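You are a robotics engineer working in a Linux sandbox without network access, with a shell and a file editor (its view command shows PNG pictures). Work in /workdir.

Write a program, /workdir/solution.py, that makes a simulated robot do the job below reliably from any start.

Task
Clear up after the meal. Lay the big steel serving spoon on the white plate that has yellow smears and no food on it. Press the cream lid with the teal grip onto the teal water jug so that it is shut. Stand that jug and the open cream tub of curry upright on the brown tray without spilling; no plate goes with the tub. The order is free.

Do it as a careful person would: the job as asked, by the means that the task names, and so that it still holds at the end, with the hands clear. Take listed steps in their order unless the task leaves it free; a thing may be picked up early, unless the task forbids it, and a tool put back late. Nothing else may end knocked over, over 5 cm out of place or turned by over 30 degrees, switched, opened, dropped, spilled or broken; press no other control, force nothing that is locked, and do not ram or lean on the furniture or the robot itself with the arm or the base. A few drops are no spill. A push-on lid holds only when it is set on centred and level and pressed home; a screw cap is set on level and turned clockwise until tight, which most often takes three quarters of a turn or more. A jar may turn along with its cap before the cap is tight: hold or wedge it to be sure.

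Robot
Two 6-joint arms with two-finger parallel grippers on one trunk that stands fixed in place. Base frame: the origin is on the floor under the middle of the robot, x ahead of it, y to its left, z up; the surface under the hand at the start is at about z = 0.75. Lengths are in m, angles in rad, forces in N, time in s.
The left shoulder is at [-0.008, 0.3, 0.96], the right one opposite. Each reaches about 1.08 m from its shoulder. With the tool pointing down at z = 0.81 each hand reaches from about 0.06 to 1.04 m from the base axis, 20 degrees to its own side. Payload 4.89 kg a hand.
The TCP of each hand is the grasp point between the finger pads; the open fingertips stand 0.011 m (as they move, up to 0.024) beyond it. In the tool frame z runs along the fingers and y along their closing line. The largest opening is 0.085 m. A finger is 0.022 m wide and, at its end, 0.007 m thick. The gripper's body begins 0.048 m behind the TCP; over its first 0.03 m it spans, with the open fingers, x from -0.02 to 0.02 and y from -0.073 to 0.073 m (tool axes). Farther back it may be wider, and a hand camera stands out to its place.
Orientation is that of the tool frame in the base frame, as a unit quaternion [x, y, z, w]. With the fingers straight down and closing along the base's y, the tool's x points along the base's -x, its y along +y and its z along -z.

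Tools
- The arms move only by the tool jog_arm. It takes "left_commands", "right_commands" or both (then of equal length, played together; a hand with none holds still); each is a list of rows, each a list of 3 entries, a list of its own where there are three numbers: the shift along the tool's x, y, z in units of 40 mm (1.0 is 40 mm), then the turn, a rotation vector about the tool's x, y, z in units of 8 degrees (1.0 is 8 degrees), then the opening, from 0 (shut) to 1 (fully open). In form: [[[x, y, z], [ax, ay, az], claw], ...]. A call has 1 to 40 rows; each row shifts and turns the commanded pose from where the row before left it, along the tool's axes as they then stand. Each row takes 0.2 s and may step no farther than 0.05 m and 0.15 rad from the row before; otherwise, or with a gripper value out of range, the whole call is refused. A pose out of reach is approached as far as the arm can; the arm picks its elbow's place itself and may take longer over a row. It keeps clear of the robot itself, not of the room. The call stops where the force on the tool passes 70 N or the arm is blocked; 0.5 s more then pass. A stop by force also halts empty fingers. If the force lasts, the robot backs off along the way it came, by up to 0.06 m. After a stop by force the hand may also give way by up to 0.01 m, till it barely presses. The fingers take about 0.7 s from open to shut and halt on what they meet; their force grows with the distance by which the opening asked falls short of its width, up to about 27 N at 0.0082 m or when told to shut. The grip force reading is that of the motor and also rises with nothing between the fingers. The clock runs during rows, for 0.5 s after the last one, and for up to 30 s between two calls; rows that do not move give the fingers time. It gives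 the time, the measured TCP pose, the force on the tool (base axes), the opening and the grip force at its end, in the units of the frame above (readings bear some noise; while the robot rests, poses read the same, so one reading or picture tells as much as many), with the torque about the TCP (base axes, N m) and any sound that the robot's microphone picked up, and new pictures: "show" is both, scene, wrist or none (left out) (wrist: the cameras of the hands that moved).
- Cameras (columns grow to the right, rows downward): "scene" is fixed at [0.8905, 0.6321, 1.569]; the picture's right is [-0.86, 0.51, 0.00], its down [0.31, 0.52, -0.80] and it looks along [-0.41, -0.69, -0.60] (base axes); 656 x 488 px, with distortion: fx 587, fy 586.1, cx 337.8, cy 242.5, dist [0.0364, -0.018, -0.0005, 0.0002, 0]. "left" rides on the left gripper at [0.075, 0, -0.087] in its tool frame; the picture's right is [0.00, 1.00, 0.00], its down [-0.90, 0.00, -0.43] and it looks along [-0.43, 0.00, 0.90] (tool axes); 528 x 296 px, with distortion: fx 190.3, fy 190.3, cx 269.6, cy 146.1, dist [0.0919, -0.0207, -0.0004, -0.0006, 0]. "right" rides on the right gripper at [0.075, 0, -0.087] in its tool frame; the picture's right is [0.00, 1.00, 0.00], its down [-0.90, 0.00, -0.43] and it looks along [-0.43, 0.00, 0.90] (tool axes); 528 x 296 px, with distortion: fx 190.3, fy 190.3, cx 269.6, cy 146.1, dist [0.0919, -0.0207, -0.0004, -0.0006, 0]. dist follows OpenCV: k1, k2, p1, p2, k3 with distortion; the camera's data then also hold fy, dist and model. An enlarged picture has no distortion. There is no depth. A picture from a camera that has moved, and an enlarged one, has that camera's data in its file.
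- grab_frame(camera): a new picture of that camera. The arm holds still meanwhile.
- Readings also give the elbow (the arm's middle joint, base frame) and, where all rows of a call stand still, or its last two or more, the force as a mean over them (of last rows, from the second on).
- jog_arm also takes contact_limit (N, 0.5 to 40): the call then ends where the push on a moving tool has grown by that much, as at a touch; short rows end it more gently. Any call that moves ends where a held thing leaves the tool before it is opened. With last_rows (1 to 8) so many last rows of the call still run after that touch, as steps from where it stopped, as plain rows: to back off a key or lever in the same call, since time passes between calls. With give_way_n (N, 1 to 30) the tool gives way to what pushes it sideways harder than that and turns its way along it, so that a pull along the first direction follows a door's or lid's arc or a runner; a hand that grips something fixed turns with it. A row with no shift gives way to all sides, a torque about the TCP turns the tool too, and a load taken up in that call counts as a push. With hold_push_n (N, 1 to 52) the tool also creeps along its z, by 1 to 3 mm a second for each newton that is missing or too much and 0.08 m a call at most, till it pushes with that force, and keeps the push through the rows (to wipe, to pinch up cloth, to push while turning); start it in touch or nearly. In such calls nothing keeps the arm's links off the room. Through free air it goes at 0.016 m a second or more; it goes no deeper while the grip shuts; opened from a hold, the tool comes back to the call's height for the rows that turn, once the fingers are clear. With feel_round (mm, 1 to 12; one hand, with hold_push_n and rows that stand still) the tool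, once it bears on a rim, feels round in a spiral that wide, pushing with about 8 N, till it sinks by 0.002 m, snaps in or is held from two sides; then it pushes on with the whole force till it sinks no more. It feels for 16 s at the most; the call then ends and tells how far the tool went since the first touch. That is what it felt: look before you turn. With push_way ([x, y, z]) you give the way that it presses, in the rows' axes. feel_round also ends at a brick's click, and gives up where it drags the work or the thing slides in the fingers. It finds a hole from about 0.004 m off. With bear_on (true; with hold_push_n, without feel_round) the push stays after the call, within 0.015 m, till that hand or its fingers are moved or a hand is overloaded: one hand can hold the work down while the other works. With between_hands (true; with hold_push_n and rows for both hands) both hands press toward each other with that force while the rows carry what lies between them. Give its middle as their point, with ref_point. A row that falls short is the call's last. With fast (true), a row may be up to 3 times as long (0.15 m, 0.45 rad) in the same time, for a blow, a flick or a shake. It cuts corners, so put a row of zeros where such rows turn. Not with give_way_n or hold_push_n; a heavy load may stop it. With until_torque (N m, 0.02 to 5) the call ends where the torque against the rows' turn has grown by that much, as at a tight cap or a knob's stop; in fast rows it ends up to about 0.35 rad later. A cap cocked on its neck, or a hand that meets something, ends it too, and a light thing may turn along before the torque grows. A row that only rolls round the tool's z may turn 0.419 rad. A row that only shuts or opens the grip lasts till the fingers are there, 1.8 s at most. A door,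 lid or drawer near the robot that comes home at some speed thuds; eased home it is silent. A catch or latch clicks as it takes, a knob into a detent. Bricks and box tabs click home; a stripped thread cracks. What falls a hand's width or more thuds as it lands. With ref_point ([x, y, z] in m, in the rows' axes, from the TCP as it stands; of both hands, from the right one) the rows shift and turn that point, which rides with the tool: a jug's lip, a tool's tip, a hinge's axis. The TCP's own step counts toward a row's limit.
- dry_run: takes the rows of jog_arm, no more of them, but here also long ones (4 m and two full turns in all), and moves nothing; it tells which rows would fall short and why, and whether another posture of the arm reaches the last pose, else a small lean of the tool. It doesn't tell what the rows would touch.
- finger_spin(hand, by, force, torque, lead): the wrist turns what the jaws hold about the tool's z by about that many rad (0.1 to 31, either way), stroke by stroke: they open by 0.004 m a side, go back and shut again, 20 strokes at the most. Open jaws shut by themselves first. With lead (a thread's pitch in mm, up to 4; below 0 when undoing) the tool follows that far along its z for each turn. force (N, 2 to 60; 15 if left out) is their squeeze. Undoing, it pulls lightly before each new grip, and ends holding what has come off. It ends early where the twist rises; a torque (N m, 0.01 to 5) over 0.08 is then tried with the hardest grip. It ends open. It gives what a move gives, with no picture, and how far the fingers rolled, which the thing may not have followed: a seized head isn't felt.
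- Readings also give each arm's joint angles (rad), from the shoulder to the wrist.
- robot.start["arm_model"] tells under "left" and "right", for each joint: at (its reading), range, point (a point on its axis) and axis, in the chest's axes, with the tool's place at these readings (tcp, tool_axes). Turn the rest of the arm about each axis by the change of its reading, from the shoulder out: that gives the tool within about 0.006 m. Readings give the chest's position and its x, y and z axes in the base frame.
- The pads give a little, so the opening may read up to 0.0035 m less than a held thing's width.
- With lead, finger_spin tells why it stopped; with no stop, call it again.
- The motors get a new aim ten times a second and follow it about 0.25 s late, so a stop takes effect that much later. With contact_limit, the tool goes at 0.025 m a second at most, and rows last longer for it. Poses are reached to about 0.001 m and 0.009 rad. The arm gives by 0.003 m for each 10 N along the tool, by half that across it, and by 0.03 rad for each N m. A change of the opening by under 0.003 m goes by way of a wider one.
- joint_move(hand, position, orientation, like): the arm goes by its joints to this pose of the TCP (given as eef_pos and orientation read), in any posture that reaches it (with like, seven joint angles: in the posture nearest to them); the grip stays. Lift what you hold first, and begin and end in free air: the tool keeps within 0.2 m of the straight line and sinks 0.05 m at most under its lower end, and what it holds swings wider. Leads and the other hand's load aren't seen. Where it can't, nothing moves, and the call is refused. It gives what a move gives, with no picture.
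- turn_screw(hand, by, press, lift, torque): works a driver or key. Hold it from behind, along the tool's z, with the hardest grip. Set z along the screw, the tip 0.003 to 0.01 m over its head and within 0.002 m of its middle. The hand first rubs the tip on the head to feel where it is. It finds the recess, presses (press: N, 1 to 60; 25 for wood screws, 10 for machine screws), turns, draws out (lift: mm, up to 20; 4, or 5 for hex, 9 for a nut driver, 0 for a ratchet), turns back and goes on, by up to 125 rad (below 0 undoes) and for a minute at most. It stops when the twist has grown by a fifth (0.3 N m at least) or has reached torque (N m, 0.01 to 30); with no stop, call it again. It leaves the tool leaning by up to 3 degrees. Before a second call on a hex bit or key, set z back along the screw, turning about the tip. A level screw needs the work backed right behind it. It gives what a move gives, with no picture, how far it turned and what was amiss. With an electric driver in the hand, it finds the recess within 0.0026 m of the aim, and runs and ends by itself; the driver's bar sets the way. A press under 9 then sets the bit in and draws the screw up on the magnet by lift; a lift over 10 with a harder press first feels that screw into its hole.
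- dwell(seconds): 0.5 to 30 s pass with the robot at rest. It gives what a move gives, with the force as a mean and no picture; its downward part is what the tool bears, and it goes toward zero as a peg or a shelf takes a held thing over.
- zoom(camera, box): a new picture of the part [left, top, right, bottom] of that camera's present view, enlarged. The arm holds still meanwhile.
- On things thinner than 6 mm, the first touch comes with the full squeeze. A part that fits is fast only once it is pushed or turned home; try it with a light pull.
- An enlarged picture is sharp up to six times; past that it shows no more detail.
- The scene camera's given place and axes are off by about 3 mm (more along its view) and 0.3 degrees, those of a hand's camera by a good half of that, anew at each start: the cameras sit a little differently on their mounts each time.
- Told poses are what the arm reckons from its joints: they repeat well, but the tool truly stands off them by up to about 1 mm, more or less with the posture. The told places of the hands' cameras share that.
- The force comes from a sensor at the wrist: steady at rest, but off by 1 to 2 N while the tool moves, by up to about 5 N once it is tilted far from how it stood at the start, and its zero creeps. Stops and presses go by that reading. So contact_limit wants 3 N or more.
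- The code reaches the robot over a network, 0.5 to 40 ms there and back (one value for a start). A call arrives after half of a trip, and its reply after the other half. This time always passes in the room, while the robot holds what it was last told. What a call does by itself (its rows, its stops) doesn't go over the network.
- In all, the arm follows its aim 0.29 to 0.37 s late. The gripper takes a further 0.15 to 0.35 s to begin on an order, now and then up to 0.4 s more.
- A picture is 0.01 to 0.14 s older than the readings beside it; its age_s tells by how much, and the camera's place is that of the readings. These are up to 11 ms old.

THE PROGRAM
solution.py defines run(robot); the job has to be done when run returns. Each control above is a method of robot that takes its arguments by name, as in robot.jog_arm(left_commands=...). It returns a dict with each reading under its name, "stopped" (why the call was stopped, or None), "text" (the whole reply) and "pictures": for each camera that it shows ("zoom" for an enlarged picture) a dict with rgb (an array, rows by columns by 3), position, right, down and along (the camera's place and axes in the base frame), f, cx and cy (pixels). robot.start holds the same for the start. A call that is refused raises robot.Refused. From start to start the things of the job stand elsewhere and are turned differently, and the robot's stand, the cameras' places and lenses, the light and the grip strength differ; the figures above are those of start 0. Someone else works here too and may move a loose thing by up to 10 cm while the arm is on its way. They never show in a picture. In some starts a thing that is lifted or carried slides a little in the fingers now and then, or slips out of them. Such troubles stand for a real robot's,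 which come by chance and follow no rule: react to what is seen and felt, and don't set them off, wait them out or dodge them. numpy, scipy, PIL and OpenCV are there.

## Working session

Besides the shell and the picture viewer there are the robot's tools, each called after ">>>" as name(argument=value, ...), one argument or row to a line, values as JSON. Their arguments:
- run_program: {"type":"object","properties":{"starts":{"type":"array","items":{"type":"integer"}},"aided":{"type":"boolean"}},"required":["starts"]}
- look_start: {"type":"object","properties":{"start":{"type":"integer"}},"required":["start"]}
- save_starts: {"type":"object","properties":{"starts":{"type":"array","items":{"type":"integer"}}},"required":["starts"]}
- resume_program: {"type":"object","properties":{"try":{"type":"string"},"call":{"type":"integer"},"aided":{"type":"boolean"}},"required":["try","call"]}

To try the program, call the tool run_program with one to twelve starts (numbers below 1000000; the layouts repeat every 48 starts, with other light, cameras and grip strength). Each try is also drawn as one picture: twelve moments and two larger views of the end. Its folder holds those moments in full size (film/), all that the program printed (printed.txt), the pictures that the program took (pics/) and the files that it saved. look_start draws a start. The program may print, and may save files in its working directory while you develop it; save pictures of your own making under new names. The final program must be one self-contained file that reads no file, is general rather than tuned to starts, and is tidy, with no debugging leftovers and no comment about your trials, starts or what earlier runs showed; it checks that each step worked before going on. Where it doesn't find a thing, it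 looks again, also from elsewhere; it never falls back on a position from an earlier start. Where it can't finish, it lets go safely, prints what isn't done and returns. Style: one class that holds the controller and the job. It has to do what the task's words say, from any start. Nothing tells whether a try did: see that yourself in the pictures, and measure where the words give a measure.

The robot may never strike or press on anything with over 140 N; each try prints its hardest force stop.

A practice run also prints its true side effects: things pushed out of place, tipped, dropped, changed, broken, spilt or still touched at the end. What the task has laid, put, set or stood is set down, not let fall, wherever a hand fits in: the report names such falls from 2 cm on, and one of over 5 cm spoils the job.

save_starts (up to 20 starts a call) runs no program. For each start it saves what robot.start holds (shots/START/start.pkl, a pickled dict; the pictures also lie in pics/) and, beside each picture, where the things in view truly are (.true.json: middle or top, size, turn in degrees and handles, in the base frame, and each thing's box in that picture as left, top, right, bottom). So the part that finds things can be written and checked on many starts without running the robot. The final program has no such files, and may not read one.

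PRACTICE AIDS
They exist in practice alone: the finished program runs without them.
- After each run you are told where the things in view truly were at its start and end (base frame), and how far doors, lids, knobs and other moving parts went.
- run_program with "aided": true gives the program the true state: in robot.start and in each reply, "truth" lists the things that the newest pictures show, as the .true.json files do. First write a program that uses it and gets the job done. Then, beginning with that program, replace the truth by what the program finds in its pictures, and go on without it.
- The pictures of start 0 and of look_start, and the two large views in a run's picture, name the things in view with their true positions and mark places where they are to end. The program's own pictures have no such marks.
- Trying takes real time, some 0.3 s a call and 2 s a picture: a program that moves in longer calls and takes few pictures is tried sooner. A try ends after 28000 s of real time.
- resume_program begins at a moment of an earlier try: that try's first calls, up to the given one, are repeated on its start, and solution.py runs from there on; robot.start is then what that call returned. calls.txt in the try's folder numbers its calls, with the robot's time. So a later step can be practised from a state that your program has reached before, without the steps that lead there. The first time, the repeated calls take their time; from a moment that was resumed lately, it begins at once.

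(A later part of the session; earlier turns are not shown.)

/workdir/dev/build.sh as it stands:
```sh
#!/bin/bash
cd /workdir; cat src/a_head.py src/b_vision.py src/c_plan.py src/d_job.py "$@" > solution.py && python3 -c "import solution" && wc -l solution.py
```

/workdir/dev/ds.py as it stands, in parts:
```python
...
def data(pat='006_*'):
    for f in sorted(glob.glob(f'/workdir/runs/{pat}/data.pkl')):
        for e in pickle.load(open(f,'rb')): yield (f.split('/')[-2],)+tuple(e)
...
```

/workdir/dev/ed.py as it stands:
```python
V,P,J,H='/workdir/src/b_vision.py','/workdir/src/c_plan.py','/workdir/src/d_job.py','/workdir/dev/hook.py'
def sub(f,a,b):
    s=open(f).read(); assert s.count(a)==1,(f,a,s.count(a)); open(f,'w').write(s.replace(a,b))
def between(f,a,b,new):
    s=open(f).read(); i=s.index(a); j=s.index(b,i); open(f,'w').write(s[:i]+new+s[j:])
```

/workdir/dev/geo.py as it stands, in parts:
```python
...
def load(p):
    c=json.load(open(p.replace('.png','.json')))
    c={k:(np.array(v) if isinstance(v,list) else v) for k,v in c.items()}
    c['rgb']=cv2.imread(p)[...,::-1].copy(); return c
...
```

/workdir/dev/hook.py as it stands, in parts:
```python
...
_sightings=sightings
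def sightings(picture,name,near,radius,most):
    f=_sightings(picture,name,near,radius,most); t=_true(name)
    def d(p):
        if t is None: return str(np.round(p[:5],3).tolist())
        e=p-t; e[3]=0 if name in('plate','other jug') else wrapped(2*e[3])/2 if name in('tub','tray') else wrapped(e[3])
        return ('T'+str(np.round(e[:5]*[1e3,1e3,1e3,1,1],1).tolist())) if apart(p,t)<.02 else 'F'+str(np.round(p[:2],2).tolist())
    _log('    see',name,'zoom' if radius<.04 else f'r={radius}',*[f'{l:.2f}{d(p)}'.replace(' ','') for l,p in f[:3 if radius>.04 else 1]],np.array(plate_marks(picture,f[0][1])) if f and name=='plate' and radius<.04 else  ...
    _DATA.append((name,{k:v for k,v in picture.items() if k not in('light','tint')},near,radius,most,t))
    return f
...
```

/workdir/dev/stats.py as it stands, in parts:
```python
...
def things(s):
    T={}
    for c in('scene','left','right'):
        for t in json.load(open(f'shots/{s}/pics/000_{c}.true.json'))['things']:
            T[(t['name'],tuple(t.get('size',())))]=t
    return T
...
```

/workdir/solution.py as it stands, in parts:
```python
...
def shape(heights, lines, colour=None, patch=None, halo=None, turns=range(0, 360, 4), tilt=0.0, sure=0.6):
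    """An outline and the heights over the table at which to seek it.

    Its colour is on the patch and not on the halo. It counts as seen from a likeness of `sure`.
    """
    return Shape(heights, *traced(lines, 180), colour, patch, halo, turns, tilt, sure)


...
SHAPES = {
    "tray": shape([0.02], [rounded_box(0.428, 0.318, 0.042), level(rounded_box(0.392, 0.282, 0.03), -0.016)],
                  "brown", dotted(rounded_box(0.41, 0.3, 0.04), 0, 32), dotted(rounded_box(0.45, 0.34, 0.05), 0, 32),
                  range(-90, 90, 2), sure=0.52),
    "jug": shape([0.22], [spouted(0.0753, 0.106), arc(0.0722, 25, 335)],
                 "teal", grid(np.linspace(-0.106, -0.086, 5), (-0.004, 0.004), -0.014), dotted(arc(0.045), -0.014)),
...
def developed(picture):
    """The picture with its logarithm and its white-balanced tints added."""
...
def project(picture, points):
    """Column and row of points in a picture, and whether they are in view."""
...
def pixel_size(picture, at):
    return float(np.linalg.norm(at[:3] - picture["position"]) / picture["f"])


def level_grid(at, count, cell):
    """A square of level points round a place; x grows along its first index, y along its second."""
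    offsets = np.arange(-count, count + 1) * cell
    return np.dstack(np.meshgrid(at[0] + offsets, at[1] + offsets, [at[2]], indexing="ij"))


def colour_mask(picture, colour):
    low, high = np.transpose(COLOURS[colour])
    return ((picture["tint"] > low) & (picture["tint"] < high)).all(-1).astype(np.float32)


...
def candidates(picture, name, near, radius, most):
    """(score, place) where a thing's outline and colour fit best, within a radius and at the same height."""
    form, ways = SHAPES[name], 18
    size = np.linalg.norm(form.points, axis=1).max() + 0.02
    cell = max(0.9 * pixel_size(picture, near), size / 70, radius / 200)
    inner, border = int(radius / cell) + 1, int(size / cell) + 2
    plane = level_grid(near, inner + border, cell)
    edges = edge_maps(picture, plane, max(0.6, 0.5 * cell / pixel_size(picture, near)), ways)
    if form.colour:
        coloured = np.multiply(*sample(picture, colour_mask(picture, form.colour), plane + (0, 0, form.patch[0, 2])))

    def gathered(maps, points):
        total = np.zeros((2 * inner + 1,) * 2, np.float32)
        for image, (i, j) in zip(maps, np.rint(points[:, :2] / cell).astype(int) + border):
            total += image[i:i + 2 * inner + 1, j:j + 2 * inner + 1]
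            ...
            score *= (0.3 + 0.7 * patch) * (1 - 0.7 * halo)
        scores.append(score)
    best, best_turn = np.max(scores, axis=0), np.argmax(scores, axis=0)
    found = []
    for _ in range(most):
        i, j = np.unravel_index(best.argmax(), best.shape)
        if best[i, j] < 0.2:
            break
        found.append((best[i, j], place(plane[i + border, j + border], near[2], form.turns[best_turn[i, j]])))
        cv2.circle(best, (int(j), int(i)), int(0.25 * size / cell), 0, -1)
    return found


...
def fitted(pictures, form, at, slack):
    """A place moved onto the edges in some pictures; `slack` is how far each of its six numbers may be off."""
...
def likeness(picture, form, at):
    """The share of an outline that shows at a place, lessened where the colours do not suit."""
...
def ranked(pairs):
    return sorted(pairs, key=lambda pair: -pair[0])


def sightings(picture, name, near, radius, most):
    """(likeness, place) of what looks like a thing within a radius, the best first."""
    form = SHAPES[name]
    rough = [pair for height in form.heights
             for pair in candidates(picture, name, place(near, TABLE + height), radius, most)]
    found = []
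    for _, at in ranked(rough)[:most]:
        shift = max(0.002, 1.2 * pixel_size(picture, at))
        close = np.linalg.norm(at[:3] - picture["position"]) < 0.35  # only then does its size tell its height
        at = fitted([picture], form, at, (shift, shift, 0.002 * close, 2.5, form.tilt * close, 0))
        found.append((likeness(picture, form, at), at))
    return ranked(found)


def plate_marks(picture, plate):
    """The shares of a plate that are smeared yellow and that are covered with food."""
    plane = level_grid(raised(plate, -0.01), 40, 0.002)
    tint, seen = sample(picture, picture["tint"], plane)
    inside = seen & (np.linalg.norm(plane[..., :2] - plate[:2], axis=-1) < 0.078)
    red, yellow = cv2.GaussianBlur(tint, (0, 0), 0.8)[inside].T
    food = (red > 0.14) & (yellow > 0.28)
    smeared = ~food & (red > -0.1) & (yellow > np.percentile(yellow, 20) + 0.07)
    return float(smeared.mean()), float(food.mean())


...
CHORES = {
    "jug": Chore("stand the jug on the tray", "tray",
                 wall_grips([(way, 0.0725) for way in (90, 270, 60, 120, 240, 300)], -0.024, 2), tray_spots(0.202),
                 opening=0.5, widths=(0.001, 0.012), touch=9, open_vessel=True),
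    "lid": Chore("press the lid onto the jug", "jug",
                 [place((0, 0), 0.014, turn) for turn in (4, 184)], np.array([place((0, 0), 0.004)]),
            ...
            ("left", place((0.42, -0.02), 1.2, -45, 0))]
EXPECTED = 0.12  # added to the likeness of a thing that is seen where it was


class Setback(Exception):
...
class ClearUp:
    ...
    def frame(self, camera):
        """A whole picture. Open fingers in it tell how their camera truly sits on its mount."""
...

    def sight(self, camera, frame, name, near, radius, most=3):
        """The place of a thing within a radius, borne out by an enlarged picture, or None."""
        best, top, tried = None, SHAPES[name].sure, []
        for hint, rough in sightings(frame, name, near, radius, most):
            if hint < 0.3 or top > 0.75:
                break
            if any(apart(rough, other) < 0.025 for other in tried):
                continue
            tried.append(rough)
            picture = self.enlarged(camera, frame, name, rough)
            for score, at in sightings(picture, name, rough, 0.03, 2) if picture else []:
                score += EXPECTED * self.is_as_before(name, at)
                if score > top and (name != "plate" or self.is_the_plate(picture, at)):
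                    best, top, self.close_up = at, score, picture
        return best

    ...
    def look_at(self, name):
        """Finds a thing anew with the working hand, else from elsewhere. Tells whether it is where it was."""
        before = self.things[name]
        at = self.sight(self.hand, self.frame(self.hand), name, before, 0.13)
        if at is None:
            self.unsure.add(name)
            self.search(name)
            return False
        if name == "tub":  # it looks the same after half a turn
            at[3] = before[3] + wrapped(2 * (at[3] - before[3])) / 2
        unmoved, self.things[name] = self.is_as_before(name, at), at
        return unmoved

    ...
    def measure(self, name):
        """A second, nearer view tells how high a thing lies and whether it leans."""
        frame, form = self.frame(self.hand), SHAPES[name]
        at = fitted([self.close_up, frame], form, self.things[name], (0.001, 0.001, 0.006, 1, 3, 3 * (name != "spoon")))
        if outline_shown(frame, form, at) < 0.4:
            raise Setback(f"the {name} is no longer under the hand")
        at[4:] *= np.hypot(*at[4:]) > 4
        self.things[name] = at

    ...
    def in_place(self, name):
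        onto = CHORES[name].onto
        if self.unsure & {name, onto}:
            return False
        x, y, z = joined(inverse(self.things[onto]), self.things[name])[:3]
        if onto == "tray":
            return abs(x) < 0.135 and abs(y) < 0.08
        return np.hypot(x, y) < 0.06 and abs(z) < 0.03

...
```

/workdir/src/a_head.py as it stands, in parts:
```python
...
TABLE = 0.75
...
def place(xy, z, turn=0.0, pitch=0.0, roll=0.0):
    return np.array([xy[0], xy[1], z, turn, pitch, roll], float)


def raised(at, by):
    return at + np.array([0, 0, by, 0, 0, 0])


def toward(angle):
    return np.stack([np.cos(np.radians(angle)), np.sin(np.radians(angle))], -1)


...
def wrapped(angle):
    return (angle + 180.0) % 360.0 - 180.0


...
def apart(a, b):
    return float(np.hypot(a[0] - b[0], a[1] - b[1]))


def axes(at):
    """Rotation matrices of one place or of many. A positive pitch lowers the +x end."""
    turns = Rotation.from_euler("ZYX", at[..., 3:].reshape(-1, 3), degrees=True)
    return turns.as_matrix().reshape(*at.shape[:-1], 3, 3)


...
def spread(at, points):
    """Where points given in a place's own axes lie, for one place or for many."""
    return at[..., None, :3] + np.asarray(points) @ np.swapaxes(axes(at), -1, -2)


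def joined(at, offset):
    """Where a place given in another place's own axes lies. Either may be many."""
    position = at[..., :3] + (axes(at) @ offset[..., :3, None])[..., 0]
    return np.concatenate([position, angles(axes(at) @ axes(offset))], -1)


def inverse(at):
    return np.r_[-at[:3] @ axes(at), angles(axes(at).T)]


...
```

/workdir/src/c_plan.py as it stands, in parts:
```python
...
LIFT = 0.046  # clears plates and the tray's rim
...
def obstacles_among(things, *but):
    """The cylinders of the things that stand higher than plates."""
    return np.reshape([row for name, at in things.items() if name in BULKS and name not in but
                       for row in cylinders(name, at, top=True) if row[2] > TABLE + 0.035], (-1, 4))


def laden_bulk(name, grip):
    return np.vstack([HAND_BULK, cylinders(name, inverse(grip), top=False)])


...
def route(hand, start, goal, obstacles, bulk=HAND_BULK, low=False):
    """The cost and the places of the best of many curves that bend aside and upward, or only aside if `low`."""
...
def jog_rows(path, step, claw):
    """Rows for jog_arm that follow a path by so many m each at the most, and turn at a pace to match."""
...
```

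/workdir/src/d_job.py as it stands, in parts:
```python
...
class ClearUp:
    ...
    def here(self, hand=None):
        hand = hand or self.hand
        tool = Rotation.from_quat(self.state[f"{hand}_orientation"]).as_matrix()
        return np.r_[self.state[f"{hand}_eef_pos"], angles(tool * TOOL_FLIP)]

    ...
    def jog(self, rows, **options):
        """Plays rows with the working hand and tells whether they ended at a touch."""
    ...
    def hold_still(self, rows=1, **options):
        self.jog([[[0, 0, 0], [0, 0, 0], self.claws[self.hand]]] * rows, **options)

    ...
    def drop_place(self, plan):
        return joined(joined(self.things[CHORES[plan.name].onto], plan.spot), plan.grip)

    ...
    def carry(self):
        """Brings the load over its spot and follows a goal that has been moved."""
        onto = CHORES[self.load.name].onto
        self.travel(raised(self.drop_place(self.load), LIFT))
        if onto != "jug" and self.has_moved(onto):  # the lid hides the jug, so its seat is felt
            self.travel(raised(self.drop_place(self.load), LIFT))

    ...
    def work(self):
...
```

View /workdir/view/m.png

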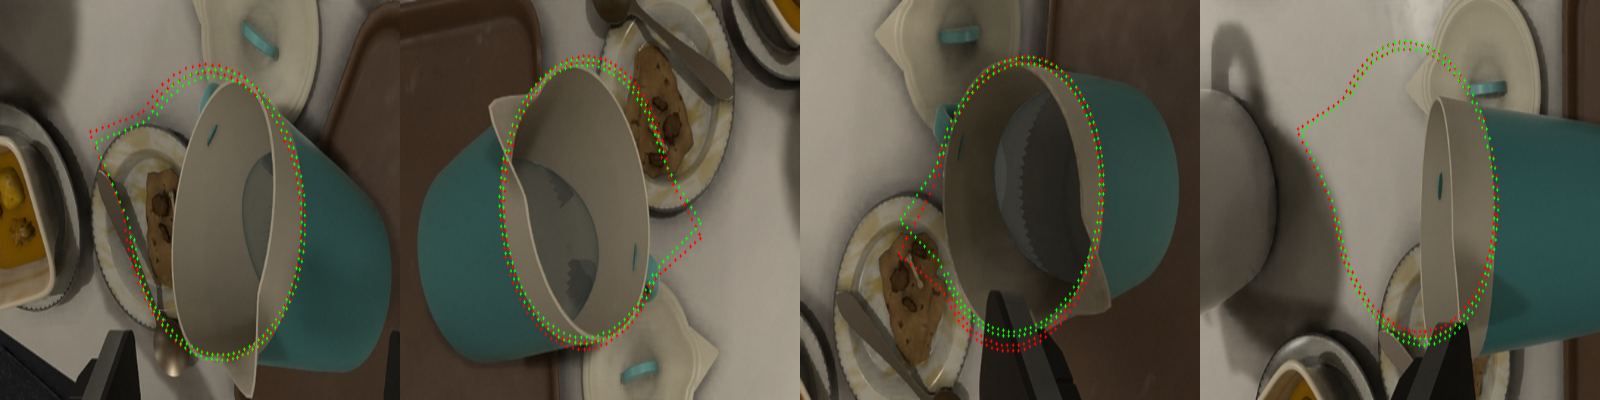

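```bash
cd /workdir/dev && python3 - <<'E'
from ed import *
between(V,'def level_grid(','def colour_mask','''def plane_grid(at, count, cell):
    """A square of points in a place's plane; its x grows along the first index, its y along the second."""
    offsets = np.arange(-count, count + 1) * cell
    return spread(at, np.dstack(np.meshgrid(offsets, offsets, [0.0], indexing="ij")))


''')
sub(V,'within a radius and at the same height."""','within a radius and in the same plane."""')
sub(V,'plane = level_grid(near, inner + border, cell)','plane = plane_grid(near, inner + border, cell)')
sub(V,'plane = level_grid(raised(plate, -0.01), 40, 0.002)','plane = plane_grid(raised(plate, -0.01), 40, 0.002)')
sub(V,'''        found.append((best[i, j], place(plane[i + border, j + border], near[2], form.turns[best_turn[i, j]])))
''','''        offset = place(np.subtract((i, j), inner) * cell, 0, form.turns[best_turn[i, j]])
        found.append((best[i, j], joined(near, offset)))
''')
between(V,'def sightings(','def plate_marks','''def sightings(picture, name, near, radius, most, leans):
    """(likeness, place) of what looks like a thing within a radius, the best first."""
    form = SHAPES[name]
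    rough = [pair for height, lean in itertools.product(form.heights, leans)
             for pair in candidates(picture, name, place(near, TABLE + height, 0, *lean), radius, most)]
    found = []
    for _, at in ranked(rough)[:most]:
        shift = max(0.002, 1.2 * pixel_size(picture, at))
        close = np.linalg.norm(at[:3] - picture["position"]) < 0.35  # only then does its size tell its height
        slack = (0.005, 2.5, 4, 4) if is_leaning(at) else (0.002 * close, 2.5, form.tilt * close, 0)
        at = fitted([picture], form, at, (shift, shift, *slack))
        found.append((likeness(picture, form, at), at))
    return ranked(found)


''')
sub('/workdir/src/a_head.py','''def axes(at):''','''def is_leaning(at):
    return np.hypot(at[4], at[5]) > 4


def axes(at):''')
sub(J,'''EXPECTED = 0.12  # added to the likeness of a thing that is seen where it was
''','''EXPECTED = 0.12  # added to the likeness of a thing that is seen where it was
LEANS = 12 * toward(np.arange(0, 360, 45))  # the pitch and roll of a thing that has come down on a rim
''')
sub(J,'def sight(self, camera, frame, name, near, radius, most=3):','def sight(self, camera, frame, name, near, radius, most=3, leans=((0, 0),)):')
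sub(J,'sightings(frame, name, near, radius, most):','sightings(frame, name, near, radius, most, leans):')
sub(J,'sightings(picture, name, rough, 0.03, 2) if','sightings(picture, name, rough, 0.03, 2, leans) if')
sub(J,'''        before = self.things[name]
        at = self.sight(self.hand, self.frame(self.hand), name, before, 0.13)
        if at is None:
''','''        before, frame = self.things[name], self.frame(self.hand)
        at = self.sight(self.hand, frame, name, before, 0.13)
        if at is None and name in CHORES:
            at = self.sight(self.hand, frame, name, before, 0.13, leans=LEANS)
        if at is None:
''')
sub(J,'''        if name == "tub":  # it looks the same after half a turn
            at[3] = before[3] + wrapped(2 * (at[3] - before[3])) / 2
''','''        if name == "tub" and abs(wrapped(at[3] - before[3])) > 90:  # it looks the same after half a turn
            at = joined(at, place((0, 0), 0, 180))
''')
sub(J,'at[4:] *= np.hypot(*at[4:]) > 4','at[4:] *= is_leaning(at)')
sub(J,'return abs(x) < 0.135 and abs(y) < 0.08','return abs(x) < 0.135 and abs(y) < 0.08 and not is_leaning(self.things[name])')
sub(H,'''def sightings(picture,name,near,radius,most):
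    f=_sightings(picture,name,near,radius,most)''','''def sightings(picture,name,near,radius,most,leans):
    f=_sightings(picture,name,near,radius,most,leans)''')
sub(H,"""'zoom' if radius<.04 else f'r={radius}',""","""('lean ' if len(leans)>1 else '')+('zoom' if radius<.04 else f'r={radius}'),""")
sub(H,"str(np.round(p[:2],2).tolist())","str(np.round(p[:6 if len(leans)>1 else 2],2).tolist())")
E
cd .. && dev/build.sh && python3 - <<'E'
import pickle,cv2,numpy as np,sys,time
from solution import *
np.set_printoptions(precision=3,suppress=True,linewidth=200)
D=pickle.load(open('runs/014_start109/data.pkl','rb'))
ims=[];n=0
for name,pic,near,radius,most,t in D:
    if name=='jug' and radius in(.03,.13) and t is not None and t[2]<.95 and len(ims)<5 and apart(near,(.58,-.04))<(.03 if radius<.1 else .15):
        p=developed(pic); t0=time.time(); S=sightings(p,name,near,radius,most,LEANS); l,at=S[0]
        im=pic['rgb'][...,::-1].copy()
        u,v,s=project(p,spread(at,SHAPES[name].points))
        for x,y in zip(u,v): cv2.circle(im,(int(x),int(y)),1,(0,255,0),-1)
        ims.append(cv2.resize(im,None,fx=260/im.shape[0],fy=260/im.shape[0])[:260]); print(radius,round(time.time()-t0,1),[(round(l,2),a) for l,a in S])
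cv2.imwrite('view/m.png',np.hstack(ims))
E
```

```text
932 solution.py
0.13 1.1 [(np.float64(0.64), array([  0.589,  -0.035,   0.957, -87.976,  -6.438,   3.639])), (np.float64(0.64), array([  0.589,  -0.033,   0.955, -98.643,  -9.712,   7.837])), (np.float64(0.59), array([  0.575,  -0.047,   0.98 , -71.915,   6.996,   1.273]))]
0.03 0.5 [(np.float64(0.52), array([  0.588,  -0.034,   0.958, -90.065,  -9.244,   5.931])), (np.float64(0.49), array([  0.584,  -0.041,   0.968, -87.195,   1.629,  -0.235]))]
0.03 0.5 [(np.float64(0.5), array([  0.584,  -0.041,   0.964, -91.143,   6.453,  -0.621])), (np.float64(0.49), array([   0.583,   -0.044,    0.969, -100.718,    7.259,   -3.181]))]
0.03 0.5 [(np.float64(0.5), array([  0.59 ,  -0.026,   0.936, -47.514,  -4.221,  10.435])), (np.float64(0.49), array([  0.59 ,  -0.04 ,   0.952, -91.714,  12.531,  -7.786]))]
0.03 0.5 [(np.float64(0.37), array([   0.585,   -0.04 ,    0.97 , -108.287,   11.084,   20.446])), (np.float64(0.32), array([   0.569,   -0.037,    0.976, -105.805,    4.672,    1.288]))]
```

View /workdir/view/m.png

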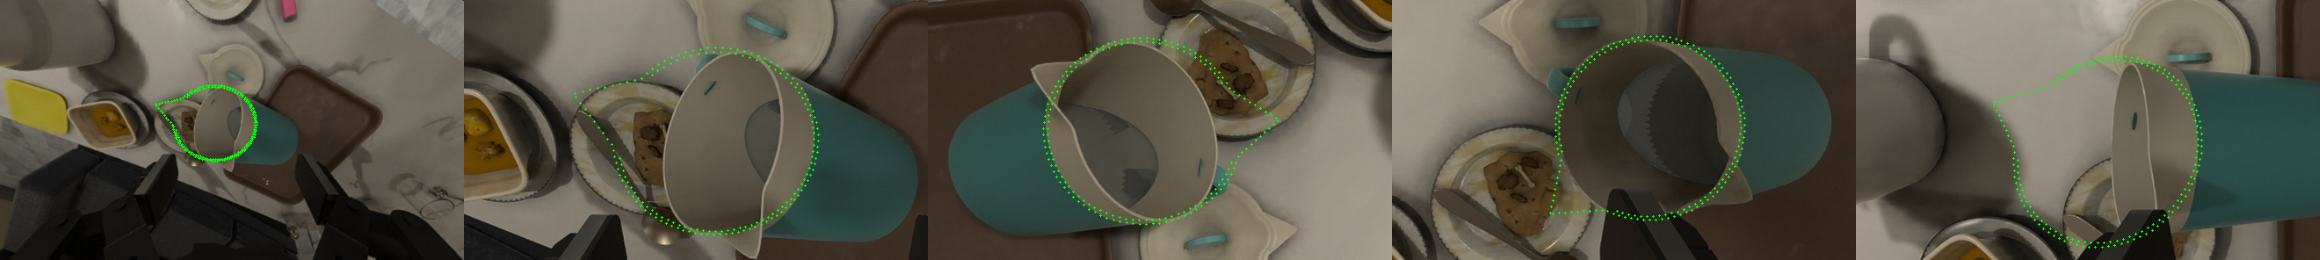

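```bash
cd /workdir && cat > dev/drop3.py <<'E'

def _main(j):
    rng=np.random.default_rng(int(j.robot.start['pictures']['scene']['f']*1000))
    todo={'jug','tub'}; carry=j.carry
    def carry2():
        name=j.load.name
        if name in todo:
            todo.remove(name)
            _,path=route(j.hand,j.here(),raised(j.drop_place(j.load),LIFT),obstacles_among(j.things,name),laden_bulk(name,j.load.grip),True)
            rel=np.array([joined(inverse(j.things['tray']),joined(p,inverse(j.load.grip))) for p in path])
            out=np.maximum(abs(rel[:,0])-.21,abs(rel[:,1])-.155); want=rng.uniform(-.04,.04)
            k=int(np.argmin(abs(out-want)))
            print('drop',name,round(out[k],3))
            j.jog(jog_rows(path[:k+1],.02,0.0))
            j.robot.jog_arm(**{j.hand+'_commands':[[[0,0,0],[0,0,0],.3]]+[[[0,0,-.5],[0,0,0],.3]]*2}); j.hold_still(4)
        return carry()
    j.carry=carry2
    j.work()
E
dev/build.sh dev/hook.py dev/drop3.py
```

```text
1024 solution.py
```

>>> run_program(
  starts=[109,104,100,101,103],
  aided=true,
)

```text
start 109: the program ran to its end; ended at 398 s after 292 calls; force stops 0; side effects: spilled 4 ml or g; crumb was pushed out of place; tray was pushed out of place; crumb was pushed out of place; crumb was pushed out of place; something was spilt; picture: runs/016_start109/film.png
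truly, at the start (base frame, m): serving spoon middle [0.767, -0.107, 0.78], turned -125.0 degrees; curry plate middle [0.346, -0.167, 0.764], turned -50.0 degrees; water jug middle [0.51, -0.264, 0.859], turned 28.0 degrees; canteen tray middle [0.632, 0.223, 0.761], turned 179.0 degrees; food tub middle [0.799, -0.295, 0.788], turned -52.0 degrees; jug lid middle [0.601, -0.42, 0.997], turned 2.0 degrees; water jug middle [0.579, -0.421, 0.869], turned 2.0 degrees
truly, at the end (base frame, m): serving spoon middle [0.354, -0.175, 0.777], turned -47.0 degrees; curry plate middle [0.346, -0.167, 0.764], turned -50.0 degrees; water jug middle [0.789, 0.258, 0.863], turned -23.0 degrees; canteen tray middle [0.735, 0.339, 0.761], turned 125.0 degrees; food tub middle [0.71, 0.447, 0.787], turned -40.0 degrees; jug lid middle [0.601, -0.42, 0.997], turned 2.0 degrees
drop jug 0.027
Setback: the jug slipped out of the fingers.
drop tub 0.037
Setback: the tub slipped out of the fingers.
Setback: the hand has no clear way.
Setback: no hand has room to carry the lid.
Setback: the jug is nowhere to be seen.
Not done: stand the jug on the tray; press the lid onto the jug.
t 397.9

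start 104: the program ran to its end; ended at 258 s after 179 calls; force stops 0; side effects: spilled 4 ml or g; something was spilt; picture: runs/016_start104/film.png
truly, at the start (base frame, m): serving spoon middle [0.717, -0.107, 0.78], turned -125.0 degrees; curry plate middle [0.296, -0.167, 0.764], turned -50.0 degrees; water jug middle [0.46, -0.264, 0.859], turned 28.0 degrees; canteen tray middle [0.552, 0.254, 0.761], turned 174.0 degrees; food tub middle [0.749, -0.295, 0.788], turned -52.0 degrees; jug lid middle [0.551, -0.42, 0.997], turned 2.0 degrees; water jug middle [0.529, -0.421, 0.869], turned 2.0 degrees
truly, at the end (base frame, m): serving spoon middle [0.311, -0.179, 0.776], turned -44.0 degrees; curry plate middle [0.296, -0.167, 0.764], turned -50.0 degrees; water jug middle [0.444, 0.309, 0.863], turned 24.0 degrees; canteen tray middle [0.552, 0.254, 0.761], turned 174.0 degrees; food tub middle [0.651, 0.216, 0.787], turned -65.0 degrees; jug lid middle [0.551, -0.42, 0.997], turned 2.0 degrees
drop jug -0.048
Setback: the jug slipped out of the fingers.
drop tub 0.002
Setback: the tub slipped out of the fingers.
All done.
t 258.5

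start 100: the program ran to its end; ended at 273 s after 162 calls; force stops 0; side effects: water jug was let fall 5 cm into its place; picture: runs/016_start100/film.png
truly, at the start (base frame, m): serving spoon middle [0.717, -0.157, 0.78], turned -125.0 degrees; curry plate middle [0.296, -0.217, 0.764], turned -50.0 degrees; water jug middle [0.46, -0.314, 0.859], turned 28.0 degrees; canteen tray middle [0.472, 0.201, 0.761], turned -11.0 degrees; food tub middle [0.749, -0.345, 0.788], turned -52.0 degrees; jug lid middle [0.551, -0.47, 0.997], turned 2.0 degrees; water jug middle [0.529, -0.471, 0.869], turned 2.0 degrees; yoghurt plate middle [0.296, -0.405, 0.764], turned -15.0 degrees; jug lid middle [0.47, -0.106, 0.764], turned -90.0 degrees; chicken scrap middle [0.63, -0.132, 0.765], turned -117.0 degrees; chicken bone middle [0.645, -0.139, 0.766], turned -142.0 degrees; chicken scrap middle [0.672, -0.145, 0.765], turned -105.0 degrees; chicken scrap middle [0.651, -0.159, 0.767], turned -70.0 degrees; flatbread piece middle [0.665, -0.142, 0.758]; bread plate middle [0.675, -0.155, 0.764], turned -80.0 degrees; paper scrap middle [0.325, -0.647, 0.751], its own corners [[0.328, -0.613, 0.75], [0.292, -0.655, 0.75], [0.323, -0.681, 0.75], [0.358, -0.639, 0.75]], 100% lying open
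truly, at the end (base frame, m): serving spoon middle [0.307, -0.229, 0.776], turned -50.0 degrees; curry plate middle [0.296, -0.217, 0.764], turned -50.0 degrees; water jug middle [0.364, 0.189, 0.863], turned 17.0 degrees; canteen tray middle [0.472, 0.201, 0.761], turned -11.0 degrees; food tub middle [0.566, 0.148, 0.787], turned -160.0 degrees; jug lid middle [0.551, -0.47, 0.997], turned 2.0 degrees
drop jug -0.023
Setback: the jug slipped out of the fingers.
Setback: the jug slipped out of the fingers.
drop tub 0.003
Setback: the tub slipped out of the fingers.
All done.
t 273.1

start 101: the program ran to its end; ended at 678 s after 382 calls; force stops 0; side effects: something was spilt; picture: runs/016_start101/film.png
truly, at the start (base frame, m): serving spoon middle [0.717, -0.057, 0.78], turned -125.0 degrees; curry plate middle [0.296, -0.117, 0.764], turned -50.0 degrees; water jug middle [0.46, -0.214, 0.859], turned 28.0 degrees; canteen tray middle [0.498, 0.342, 0.761], turned -179.0 degrees; food tub middle [0.749, -0.245, 0.788], turned -52.0 degrees; jug lid middle [0.551, -0.37, 0.997], turned 2.0 degrees; water jug middle [0.529, -0.371, 0.869], turned 2.0 degrees; potato piece middle [0.726, -0.247, 0.777], turned -128.0 degrees; chicken piece middle [0.756, -0.266, 0.776], turned -28.0 degrees; chicken piece middle [0.758, -0.228, 0.777], turned -50.0 degrees; underplate middle [0.752, -0.241, 0.764], turned -70.0 degrees; chicken scrap middle [0.651, -0.059, 0.767], turned -70.0 degrees; bread plate middle [0.675, -0.055, 0.764], turned -80.0 degrees; chicken bone middle [0.645, -0.039, 0.766], turned -142.0 degrees; chicken scrap middle [0.672, -0.045, 0.765], turned -105.0 degrees; chicken scrap middle [0.63, -0.032, 0.765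], turned -117.0 degrees
truly, at the end (base frame, m): serving spoon middle [0.307, -0.13, 0.776], turned -44.0 degrees; curry plate middle [0.296, -0.117, 0.764], turned -50.0 degrees; water jug middle [0.387, 0.37, 0.863], turned 30.0 degrees; canteen tray middle [0.498, 0.342, 0.761], turned -179.0 degrees; food tub middle [0.646, 0.237, 0.796], turned 91.0 degrees; jug lid middle [0.409, 0.382, 0.974], turned 29.0 degrees; jug lid middle [0.551, -0.37, 0.997], turned 2.0 degrees
drop jug -0.017
Setback: the jug slipped out of the fingers.
Setback: the lid slipped out of the fingers.
drop tub -0.045
Setback: the tub slipped out of the fingers.
Setback: the tub is not seen clearly.
Setback: the tub is not seen clearly.
Setback: the tub is not seen clearly.
Setback: the tub is not seen clearly.
Setback: the tub is not seen clearly.
Setback: the tub is not seen clearly.
Setback: the tub is not seen clearly.
Setback: the tub is not seen clearly.
Setback: the tub is not seen clearly.
Not done: stand the curry tub on the tray.
t 677.5

start 103: the program ran to its end; ended at 263 s after 171 calls; force stops 0; side effects: something was spilt; picture: runs/016_start103/film.png
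truly, at the start (base frame, m): serving spoon middle [0.767, -0.057, 0.78], turned -125.0 degrees; curry plate middle [0.346, -0.117, 0.764], turned -50.0 degrees; water jug middle [0.51, -0.214, 0.859], turned 28.0 degrees; canteen tray middle [0.49, 0.31, 0.761], turned -168.0 degrees; food tub middle [0.799, -0.245, 0.788], turned -52.0 degrees; jug lid middle [0.601, -0.37, 0.997], turned 2.0 degrees; water jug middle [0.579, -0.371, 0.869], turned 2.0 degrees; yoghurt plate middle [0.346, -0.305, 0.764], turned -15.0 degrees; jug lid middle [0.52, -0.006, 0.764], turned -90.0 degrees; potato piece middle [0.776, -0.247, 0.777], turned -128.0 degrees; chicken scrap middle [0.701, -0.059, 0.767], turned -70.0 degrees; chicken scrap middle [0.68, -0.032, 0.765], turned -117.0 degrees; chicken bone middle [0.695, -0.039, 0.766], turned -142.0 degrees
truly, at the end (base frame, m): serving spoon middle [0.354, -0.127, 0.777], turned -43.0 degrees; curry plate middle [0.346, -0.117, 0.764], turned -50.0 degrees; water jug middle [0.367, 0.326, 0.863], turned 26.0 degrees; canteen tray middle [0.49, 0.31, 0.761], turned -168.0 degrees; food tub middle [0.592, 0.292, 0.787], turned -46.0 degrees; jug lid middle [0.39, 0.338, 0.974], turned 27.0 degrees
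drop jug 0.028
Setback: the jug slipped out of the fingers.
drop tub 0.023
Setback: the tub slipped out of the fingers.
All done.
t 262.9
```

```bash
cd /workdir && awk '/DO jug/{c++} c>=2' runs/016_start109/log.txt | cut -c1-200 | sed -n 1,48p
```

```text
DO jug
PLAN jug left 2.59 [ 0.     0.072 -0.024  0.     0.    -2.   ] [ 0.105  0.     0.202 30.     0.     0.   ]
  t=67.7 l n=1  [0.5782, 0.1153, 1.1836] [28.4, -0.1, -1.9] F [-0.3, -0.3, 0.6] M [0.05, -0.04, 0.0] w 0.0852 
    see jug r=0.13 0.86T[2.7,-5.7,6.6,-1.3,0.0] 0.28F[0.58,0.09] 0.07F[0.61,0.0] 
    see jug zoom 0.82T[3.0,-7.6,4.7,1.5,0.0] 
GRASP
  t=70.3 l n=6  [0.5732, 0.1008, 1.0291] [29.3, 0.2, -2.1] F [-0.4, 0.1, 0.8] M [-0.02, -0.03, 0.01] w 0.0424 
    close jug 0.79 [ 0.239 -8.528  9.697] measure other 0 [-2.391  3.718]
  t=71.8 l n=3  [0.5743, 0.1002, 1.0293] [26.8, -2.4, 1.7] F [-0.4, -0.2, 0.2] M [0.03, -0.04, -0.01] w 0.0424 
  t=74.9 l n=12 {'contact_limit': 3.5} [0.5762, 0.1016, 0.9698] [26.8, -2.4, 1.7] F [0.6, 0.1, 0.5] M [0.0, 0.09, 0.01] w 0.0424 
  t=77.0 l n=1  [0.5759, 0.1015, 0.9694] [26.6, -2.2, 1.9] F [-2.3, 0.6, 0.5] M [-0.02, 0.08, -0.1] w 0.0048 
LIFT
  t=78.9 l n=6  [0.5757, 0.1022, 1.0155] [26.7, -2.4, 1.7] F [-1.3, 0.4, -9.1] M [0.41, 0.05, -0.02] w 0.0048 
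     held [ 4.112  7.05  -9.184  2.256] tilt 4
    close jug 0.75 [-0.094 -8.067  8.665] seen_grip other 0.45 [-2.397  3.669]
CARRY
  t=82.4 l n=12  [0.7027, 0.2886, 0.9939] [29.2, -0.3, -1.7] F [-0.9, 0.1, -8.2] M [0.51, 0.15, 0.01] w 0.0048 
     held [-0.032  0.585 -0.534  1.819] tilt 0
HAS_MOVED tray
    see tray r=0.13 
    see tray r=0.13 0.66T[1.4,-0.7,-0.0,-0.1,0.0] 0.45F[0.56,0.27] 0.34F[0.57,0.16] 
    see tray zoom 0.62T[0.5,-2.0,-0.0,-0.0,0.0] 
    see tray zoom 0.35F[0.57,0.26] 
    see tray zoom 0.32F[0.57,0.17] 
  -> has_moved False
LOWER
  t=87.7 l n=24 {'contact_limit': 9} [0.7028, 0.2891, 0.9478] [28.7, 0.0, -2.4] F [-0.4, 0.5, -4.7] M [0.45, -0.14, 0.02] w 0.0048 stopped in row 19 (left hand): the force on the tool changed
     held [-0.352 -0.953 -0.296  2.286] tilt 0
  -> lower -0.00019999999999975593
RELEASE
  t=88.9 l n=1  [0.7026, 0.2882, 0.9476] [28.7, 0.2, -2.1] F [-1.1, 0.0, 0.4] M [0.01, -0.15, 0.01] w 0.0428 
  t=90.8 l n=6  [0.6997, 0.2937, 1.0977] [28.7, 0.2, -2.1] F [-0.5, 0.2, -0.4] M [-0.04, -0.08, 0.01] w 0.0428 
  t=93.0 l n=1  [0.7002, 0.2937, 1.0975] [28.7, 0.3, -2.1] F [-1.0, 0.5, 0.5] M [-0.05, -0.14, 0.01] w 0.0848 
    see jug r=0.13 0.92T[0.7,0.0,1.5,-2.0,0.0] 0.34F[0.72,0.25] 0.12F[0.7,0.29] 
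    see jug zoom 0.90T[0.9,0.1,1.4,-2.2,0.0] 
HAS_MOVED tray
    see tray r=0.13 0.36T[1.3,0.7,-0.0,-0.4,0.0] 0.33F[0.69,0.22] 0.29F[0.76,0.22] 
    see tray zoom 0.30F[0.66,0.22] 
    see tray zoom 0.27F[0.72,0.22] 
    see tray r=0.13 0.65T[1.9,-3.3,-0.0,-0.2,0.0] 0.36F[0.56,0.27] 0.34F[0.57,0.17] 
    see tray zoom 0.60T[0.4,-2.1,-0.0,-0.0,0.0] 
    see tray zoom 0.38F[0.57,0.26] 
    see tray zoom 0.31F[0.57,0.17] 
  -> has_moved False
SEARCH lid jug
DO lid
PLAN lid left 0.36 [0.    0.    0.014 4.    0.    0.   ] [0.    0.    0.004 0.    0.    0.   ]
  t=96.9 l n=3  [0.7379, 0.2246, 1.141] [32.6, 0.1, -0.1] F [0.0, 0.9, 0.3] M [-0.12, 0.02, -0.02] w 0.0848 
```

```bash
cd /workdir && awk '/DO jug/{c++} c>=2' runs/016_start100/log.txt | cut -c1-200 | sed -n 1,30p; echo ......; awk '/DO tub/{c++} c>=2' runs/016_start101/log.txt | cut -c1-200 | sed -n 1,32p
```

```text
DO jug
PLAN jug left 1.74 [ 0.     0.072 -0.024  0.     0.    -2.   ] [-0.105  0.     0.202 30.     0.     0.   ]
  t=71.7 l n=1  [0.3635, 0.1606, 1.1817] [22.3, -0.2, -2.1] F [0.4, 0.0, -0.3] M [0.01, 0.06, -0.01] w 0.0851 
    see jug r=0.13 0.90T[3.5,19.1,16.1,1.7,0.0] 0.37F[0.4,0.01] 0.31F[0.37,0.14] 
    see jug zoom 0.77T[2.3,18.8,16.6,1.1,0.0] 
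PLAN jug left 1.72 [ 0.     0.072 -0.024  0.     0.    -2.   ] [-0.105  0.     0.202 30.     0.     0.   ]
  t=78.7 l n=3  [0.3718, 0.2014, 1.1047] [20.9, 0.3, -2.3] F [-0.2, -0.1, 0.1] M [0.01, -0.02, 0.01] w 0.0851 
    see jug r=0.13 0.76T[3.5,18.0,20.2,2.1,0.0] 0.36F[0.34,0.17] 0.21F[0.39,0.15] 
    see jug zoom 0.69T[3.6,17.2,18.3,2.6,0.0] 
GRASP
  t=81.5 l n=3  [0.3718, 0.1977, 1.0265] [22.5, -0.3, -1.9] F [0.1, 0.1, 0.4] M [-0.01, 0.04, 0.02] w 0.043 
    close jug 0.78 [ 3.354 20.582 17.913] measure other 0 [ 5.802 -8.422]
  t=83.4 l n=5  [0.3741, 0.2054, 1.0052] [22.2, 6.0, -10.2] F [1.0, -0.9, 0.4] M [0.14, 0.17, -0.04] w 0.043 
  t=86.8 l n=13 {'contact_limit': 3.5} [0.3719, 0.1941, 0.9442] [22.1, 5.7, -10.5] F [0.6, -0.4, 0.2] M [0.07, 0.13, -0.02] w 0.043 
  t=88.3 l n=1  [0.3719, 0.1939, 0.9444] [22.0, 5.7, -10.6] F [0.9, -1.8, 0.7] M [0.01, 0.14, -0.08] w 0.0049 
LIFT
  t=90.5 l n=6  [0.3714, 0.1941, 0.9907] [22.2, 5.7, -10.3] F [0.6, -0.8, -8.5] M [0.77, 0.29, -0.06] w 0.0049 
     held [ -8.738 -11.713 -20.042  -2.22 ] tilt 10
    close jug 0.75 [ 4.249 17.267 15.831] seen_grip other 0.45 [ 5.655 -8.251]
CARRY
  t=92.8 l n=6  [0.3444, 0.2941, 0.993] [19.8, 0.1, -2.5] F [0.3, -0.3, 0.1] M [0.04, 0.05, -0.02] w 0.0 
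     held [ -8.151 -31.634 -47.148  -2.809] tilt 0
SETBACK the jug slipped out of the fingers
PUT_BACK
RELEASE
  t=94.1 l n=1  [0.3444, 0.2941, 0.9929] [19.8, 0.1, -2.3] F [0.2, -0.3, 0.3] M [0.07, 0.05, -0.01] w 0.0301 
  t=96.0 l n=6  [0.3421, 0.3001, 1.1429] [19.8, -0.1, -2.3] F [-0.2, 0.0, -0.4] M [-0.01, -0.01, 0.0] w 0.0301 
  t=97.7 l n=1  [0.3421, 0.3001, 1.1429] [19.8, 0.1, -2.3] F [0.3, 0.0, -0.2] M [-0.02, 0.06, 0.0] w 0.0851 
SEARCH jug tray
SEARCH lid jug
......
DO tub
PLAN tub right 0.06 [ -0.061   0.     -0.007 270.      0.     19.   ] [ 0.105 -0.04   0.047 90.     0.     0.   ]
  t=232.4 l n=17  [0.3581, 0.6173, 1.3014] [-61.6, -24.9, 0.2] F [0.1, -0.5, -0.8] M [-0.01, -0.01, 0.0] w 0.0853 
  t=233.3 l n=1  [0.3605, 0.6206, 1.2991] [-62.1, -24.9, 0.0] F [0.5, -0.2, -0.6] M [-0.03, 0.05, -0.02] w 0.0853 
  t=238.3 r n=21  [0.6484, 0.1075, 1.0356] [0.6, 0.1, 18.3] F [0.0, -1.0, 0.2] M [0.14, 0.02, 0.03] w 0.0853 
    see tub r=0.13 0.67T[3.3,14.0,10.0,-86.5,0.0] 0.61T[-0.9,16.0,17.8,1.6,0.0] 0.59T[-0.5,18.7,10.0,1.5,0.0] 
    see tub zoom 0.68T[4.0,4.5,10.0,-87.5,0.0] 
PLAN tub left 0.03 [  0.061   0.     -0.007 -90.      0.    -19.   ] [ 0.105 -0.04   0.047  0.     0.     0.   ]
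  t=244.1 r n=21  [0.3597, -0.6204, 1.2982] [62.1, -25.3, -0.5] F [0.5, -1.4, -1.0] M [0.25, 0.05, 0.09] w 0.0853 
  t=245.0 r n=1  [0.3601, -0.6211, 1.2992] [62.0, -25.0, 0.6] F [0.1, -1.3, -0.6] M [0.22, 0.03, 0.05] w 0.0853 
  t=249.0 l n=17  [0.7599, 0.2438, 0.952] [-86.5, -0.2, -19.2] F [0.1, 0.5, -0.4] M [-0.08, 0.05, 0.02] w 0.0853 
  t=249.9 l n=1  [0.762, 0.2449, 0.9523] [-86.5, -0.1, -19.1] F [-0.1, 0.5, -0.2] M [-0.09, 0.02, 0.03] w 0.0853 
    see tub r=0.13 0.77T[-7.3,-5.0,13.4,-6.6,0.0] 0.72T[3.8,7.4,31.7,-0.4,0.0] 0.64T[-8.1,8.2,5.7,-4.0,0.0] 
    see tub zoom 0.71T[-7.4,-6.1,13.2,-6.8,0.0] 
PLAN tub right 0.06 [ -0.061   0.     -0.007 270.      0.     19.   ] [ 0.105 -0.04   0.047 90.     0.     0.   ]
  t=255.1 l n=17  [0.3594, 0.6198, 1.2998] [-61.9, -24.9, 0.3] F [0.2, -0.4, -1.1] M [-0.03, 0.01, 0.01] w 0.0853 
  t=260.2 r n=22  [0.6308, 0.1178, 0.954] [-5.8, 0.0, 18.7] F [0.0, -1.1, 0.6] M [0.14, 0.03, 0.03] w 0.0853 
  t=261.0 r n=1  [0.6294, 0.1183, 0.9548] [-5.8, 0.1, 19.2] F [0.0, -1.1, -0.3] M [0.21, 0.04, 0.05] w 0.0853 
    see tub r=0.13 0.71T[8.8,9.4,7.0,-79.8,0.0] 0.67T[0.1,-8.2,19.3,5.2,0.0] 0.59T[1.5,10.3,22.2,-88.2,0.0] 
    see tub zoom 0.72T[8.1,9.1,8.4,-79.3,0.0] 
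PLAN tub left 0.03 [  0.061   0.     -0.007 -90.      0.    -19.   ] [ 0.105 -0.04   0.047 15.     0.     0.   ]
  t=267.0 r n=22  [0.3579, -0.6187, 1.3011] [61.8, -24.9, -0.1] F [0.0, -0.8, -0.8] M [0.15, 0.01, 0.05] w 0.0853 
  t=267.9 r n=1  [0.3607, -0.6203, 1.2999] [62.2, -24.8, 0.0] F [0.2, -1.1, -0.8] M [0.21, 0.04, 0.07] w 0.0853 
  t=272.0 l n=17  [0.7633, 0.2624, 0.9527] [-78.6, -0.2, -18.9] F [-0.3, 0.8, 0.0] M [-0.12, 0.0, 0.04] w 0.0853 
  t=272.8 l n=1  [0.7627, 0.2658, 0.9518] [-78.6, -0.1, -18.8] F [0.2, 0.2, -0.2] M [-0.04, 0.06, 0.01] w 0.0853 
    see tub r=0.13 0.79T[-5.2,-7.3,15.6,-5.2,0.0] 0.75T[-4.9,-8.3,15.5,-4.0,0.0] 0.65T[-8.0,7.6,3.6,-4.3,0.0] 
    see tub zoom 0.74T[-5.8,-7.2,13.6,-4.3,0.0] 
SETBACK the tub is not seen clearly
PUT_BACK
RELEASE
SEARCH tub tray
DO tub
```

```bash
cd /workdir && awk '/DO tub/{c++} c>=2' runs/016_start109/log.txt | grep -v "see tray zoom" | cut -c1-200 | sed -n 1,42p
```

```text
DO tub
PLAN tub left 0.12 [ -0.061   0.     -0.007  90.      0.    -19.   ] [ -0.105   0.04    0.047 330.      0.      0.   ]
  t=211.9 l n=27  [0.4636, 0.1127, 1.0363] [51.8, 0.2, -18.9] F [-0.4, -0.4, 1.1] M [0.07, 0.0, 0.01] w 0.0848 
    see tub r=0.13 0.84T[5.1,-7.6,21.0,85.2,0.0] 0.84T[8.9,-6.6,16.0,84.4,0.0] 0.56F[0.55,0.05] 
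    see tub zoom 0.80T[8.5,-7.0,16.0,83.9,0.0] 
PLAN tub right 0.13 [ -0.061   0.     -0.007  90.      0.    -19.   ] [-0.105  0.04   0.047 45.     0.     0.   ]
  t=217.2 l n=18  [0.3572, 0.62, 1.2993] [-61.8, -25.1, 0.4] F [-0.4, -1.5, 1.2] M [0.23, 0.0, 0.05] w 0.0848 
  t=218.0 l n=1  [0.3605, 0.62, 1.3003] [-62.1, -24.9, -0.2] F [-1.2, -1.6, 1.2] M [0.24, -0.11, 0.08] w 0.0848 
  t=222.3 r n=18  [0.4936, -0.0614, 0.9515] [137.9, -0.2, -18.8] F [-0.1, 0.2, 0.2] M [-0.04, 0.01, 0.0] w 0.0852 
    see tub r=0.13 0.80T[-1.6,-4.9,33.4,86.8,0.0] 0.79T[-1.9,-5.3,34.4,87.7,0.0] 0.79T[0.7,-2.5,26.5,86.2,0.0] 
    see tub zoom 0.73T[-1.8,-5.5,34.6,87.1,0.0] 
GRASP
  t=225.0 r n=3  [0.5077, -0.0453, 0.8941] [142.2, 0.4, -19.2] F [0.2, 0.2, -0.1] M [-0.02, 0.06, 0.02] w 0.03 
    close tub 0.78 [-1.289 -6.077 35.262] measure other 0 [1.851 8.373]
  t=226.9 r n=5  [0.5192, -0.0487, 0.888] [144.6, -8.6, -16.9] F [0.1, -0.2, -0.6] M [0.04, 0.03, 0.01] w 0.03 
  t=230.0 r n=12 {'contact_limit': 3.5} [0.5227, -0.0299, 0.8312] [145.1, -8.2, -17.1] F [0.0, -0.1, -0.4] M [0.02, 0.03, 0.03] w 0.03 
  t=231.7 r n=1  [0.5227, -0.03, 0.8313] [145.1, -8.2, -17.1] F [-0.6, -0.9, 0.1] M [0.12, -0.06, 0.0] w 0.004 
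     MOVED ('food tub', 0.136) [0.56, 0.025, 0.795] -34.0 -> [0.564, 0.03, 0.796] -34.0 16
LIFT
  t=233.5 r n=6  [0.5226, -0.0301, 0.8772] [145.1, -8.4, -17.0] F [0.1, -0.2, -3.6] M [-0.03, 0.11, 0.0] w 0.0044 
     held [ -5.211  36.712 -75.681 -87.65 ] tilt 27
    close tub 0.37 [16.534 16.417 56.287] seen_grip other 0.27 [2.022 8.4  ]
CARRY
  t=237.9 r n=17  [0.4823, 0.2272, 0.859] [134.3, -0.4, -19.2] F [-7.3, -3.2, 3.0] M [-0.11, 0.2, 0.08] w 0.004 
     MOVED ('water jug', 0.229) [0.729, 0.22, 0.863] 31.0 -> [0.787, 0.258, 0.863] -23.0 0
     MOVED ('canteen tray', 0.43) [0.632, 0.223, 0.761] 179.0 -> [0.732, 0.338, 0.761] 125.0 0
     held [ -3.825  23.602 -57.662 -89.241] tilt 16
     MOVED ('jug lid', 0.182) [0.751, 0.233, 0.974] 29.0 -> [0.81, 0.248, 0.974] -24.0 0
  t=238.8 r n=1  [0.4843, 0.2275, 0.8569] [134.1, 0.1, -19.0] F [-8.0, -3.0, 4.3] M [-0.06, 0.23, 0.13] w 0.0036 
HAS_MOVED tray
    see tray r=0.13 0.36F[0.67,0.37] 0.32T[3.9,12.1,-2.3,-0.8,0.0] 
    see tray r=0.13 0.68T[-1.7,6.1,-0.0,0.6,0.0] 0.32F[0.72,0.26] 0.31F[0.65,0.36] 
  -> has_moved True
SETBACK the hand has no clear way
PUT_BACK
  t=241.7 r n=3  [0.4863, 0.227, 0.8753] [133.8, 0.4, -19.1] F [0.1, 0.6, -3.0] M [-0.12, 0.1, 0.0] w 0.0044 
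     held [ -3.283  41.571 -73.87  -89.964] tilt 29
  t=245.7 r n=17  [0.5219, -0.0299, 0.8764] [144.5, -8.2, -17.0] F [-1.2, -0.4, -1.1] M [0.02, 0.05, 0.03] w 0.004 
     held [ -4.016  39.043 -79.613 -87.079] tilt 29
LOWER
  t=247.1 r n=24 {'contact_limit': 4} [0.522, -0.0299, 0.871] [144.6, -8.5, -17.1] F [0.8, 0.1, -3.1] M [0.0, 0.12, 0.03] w 0.0036 stopped in row 4 (right hand): the force on the tool changed
     held [ -3.655  32.337 -74.077 -87.118] tilt 24
```

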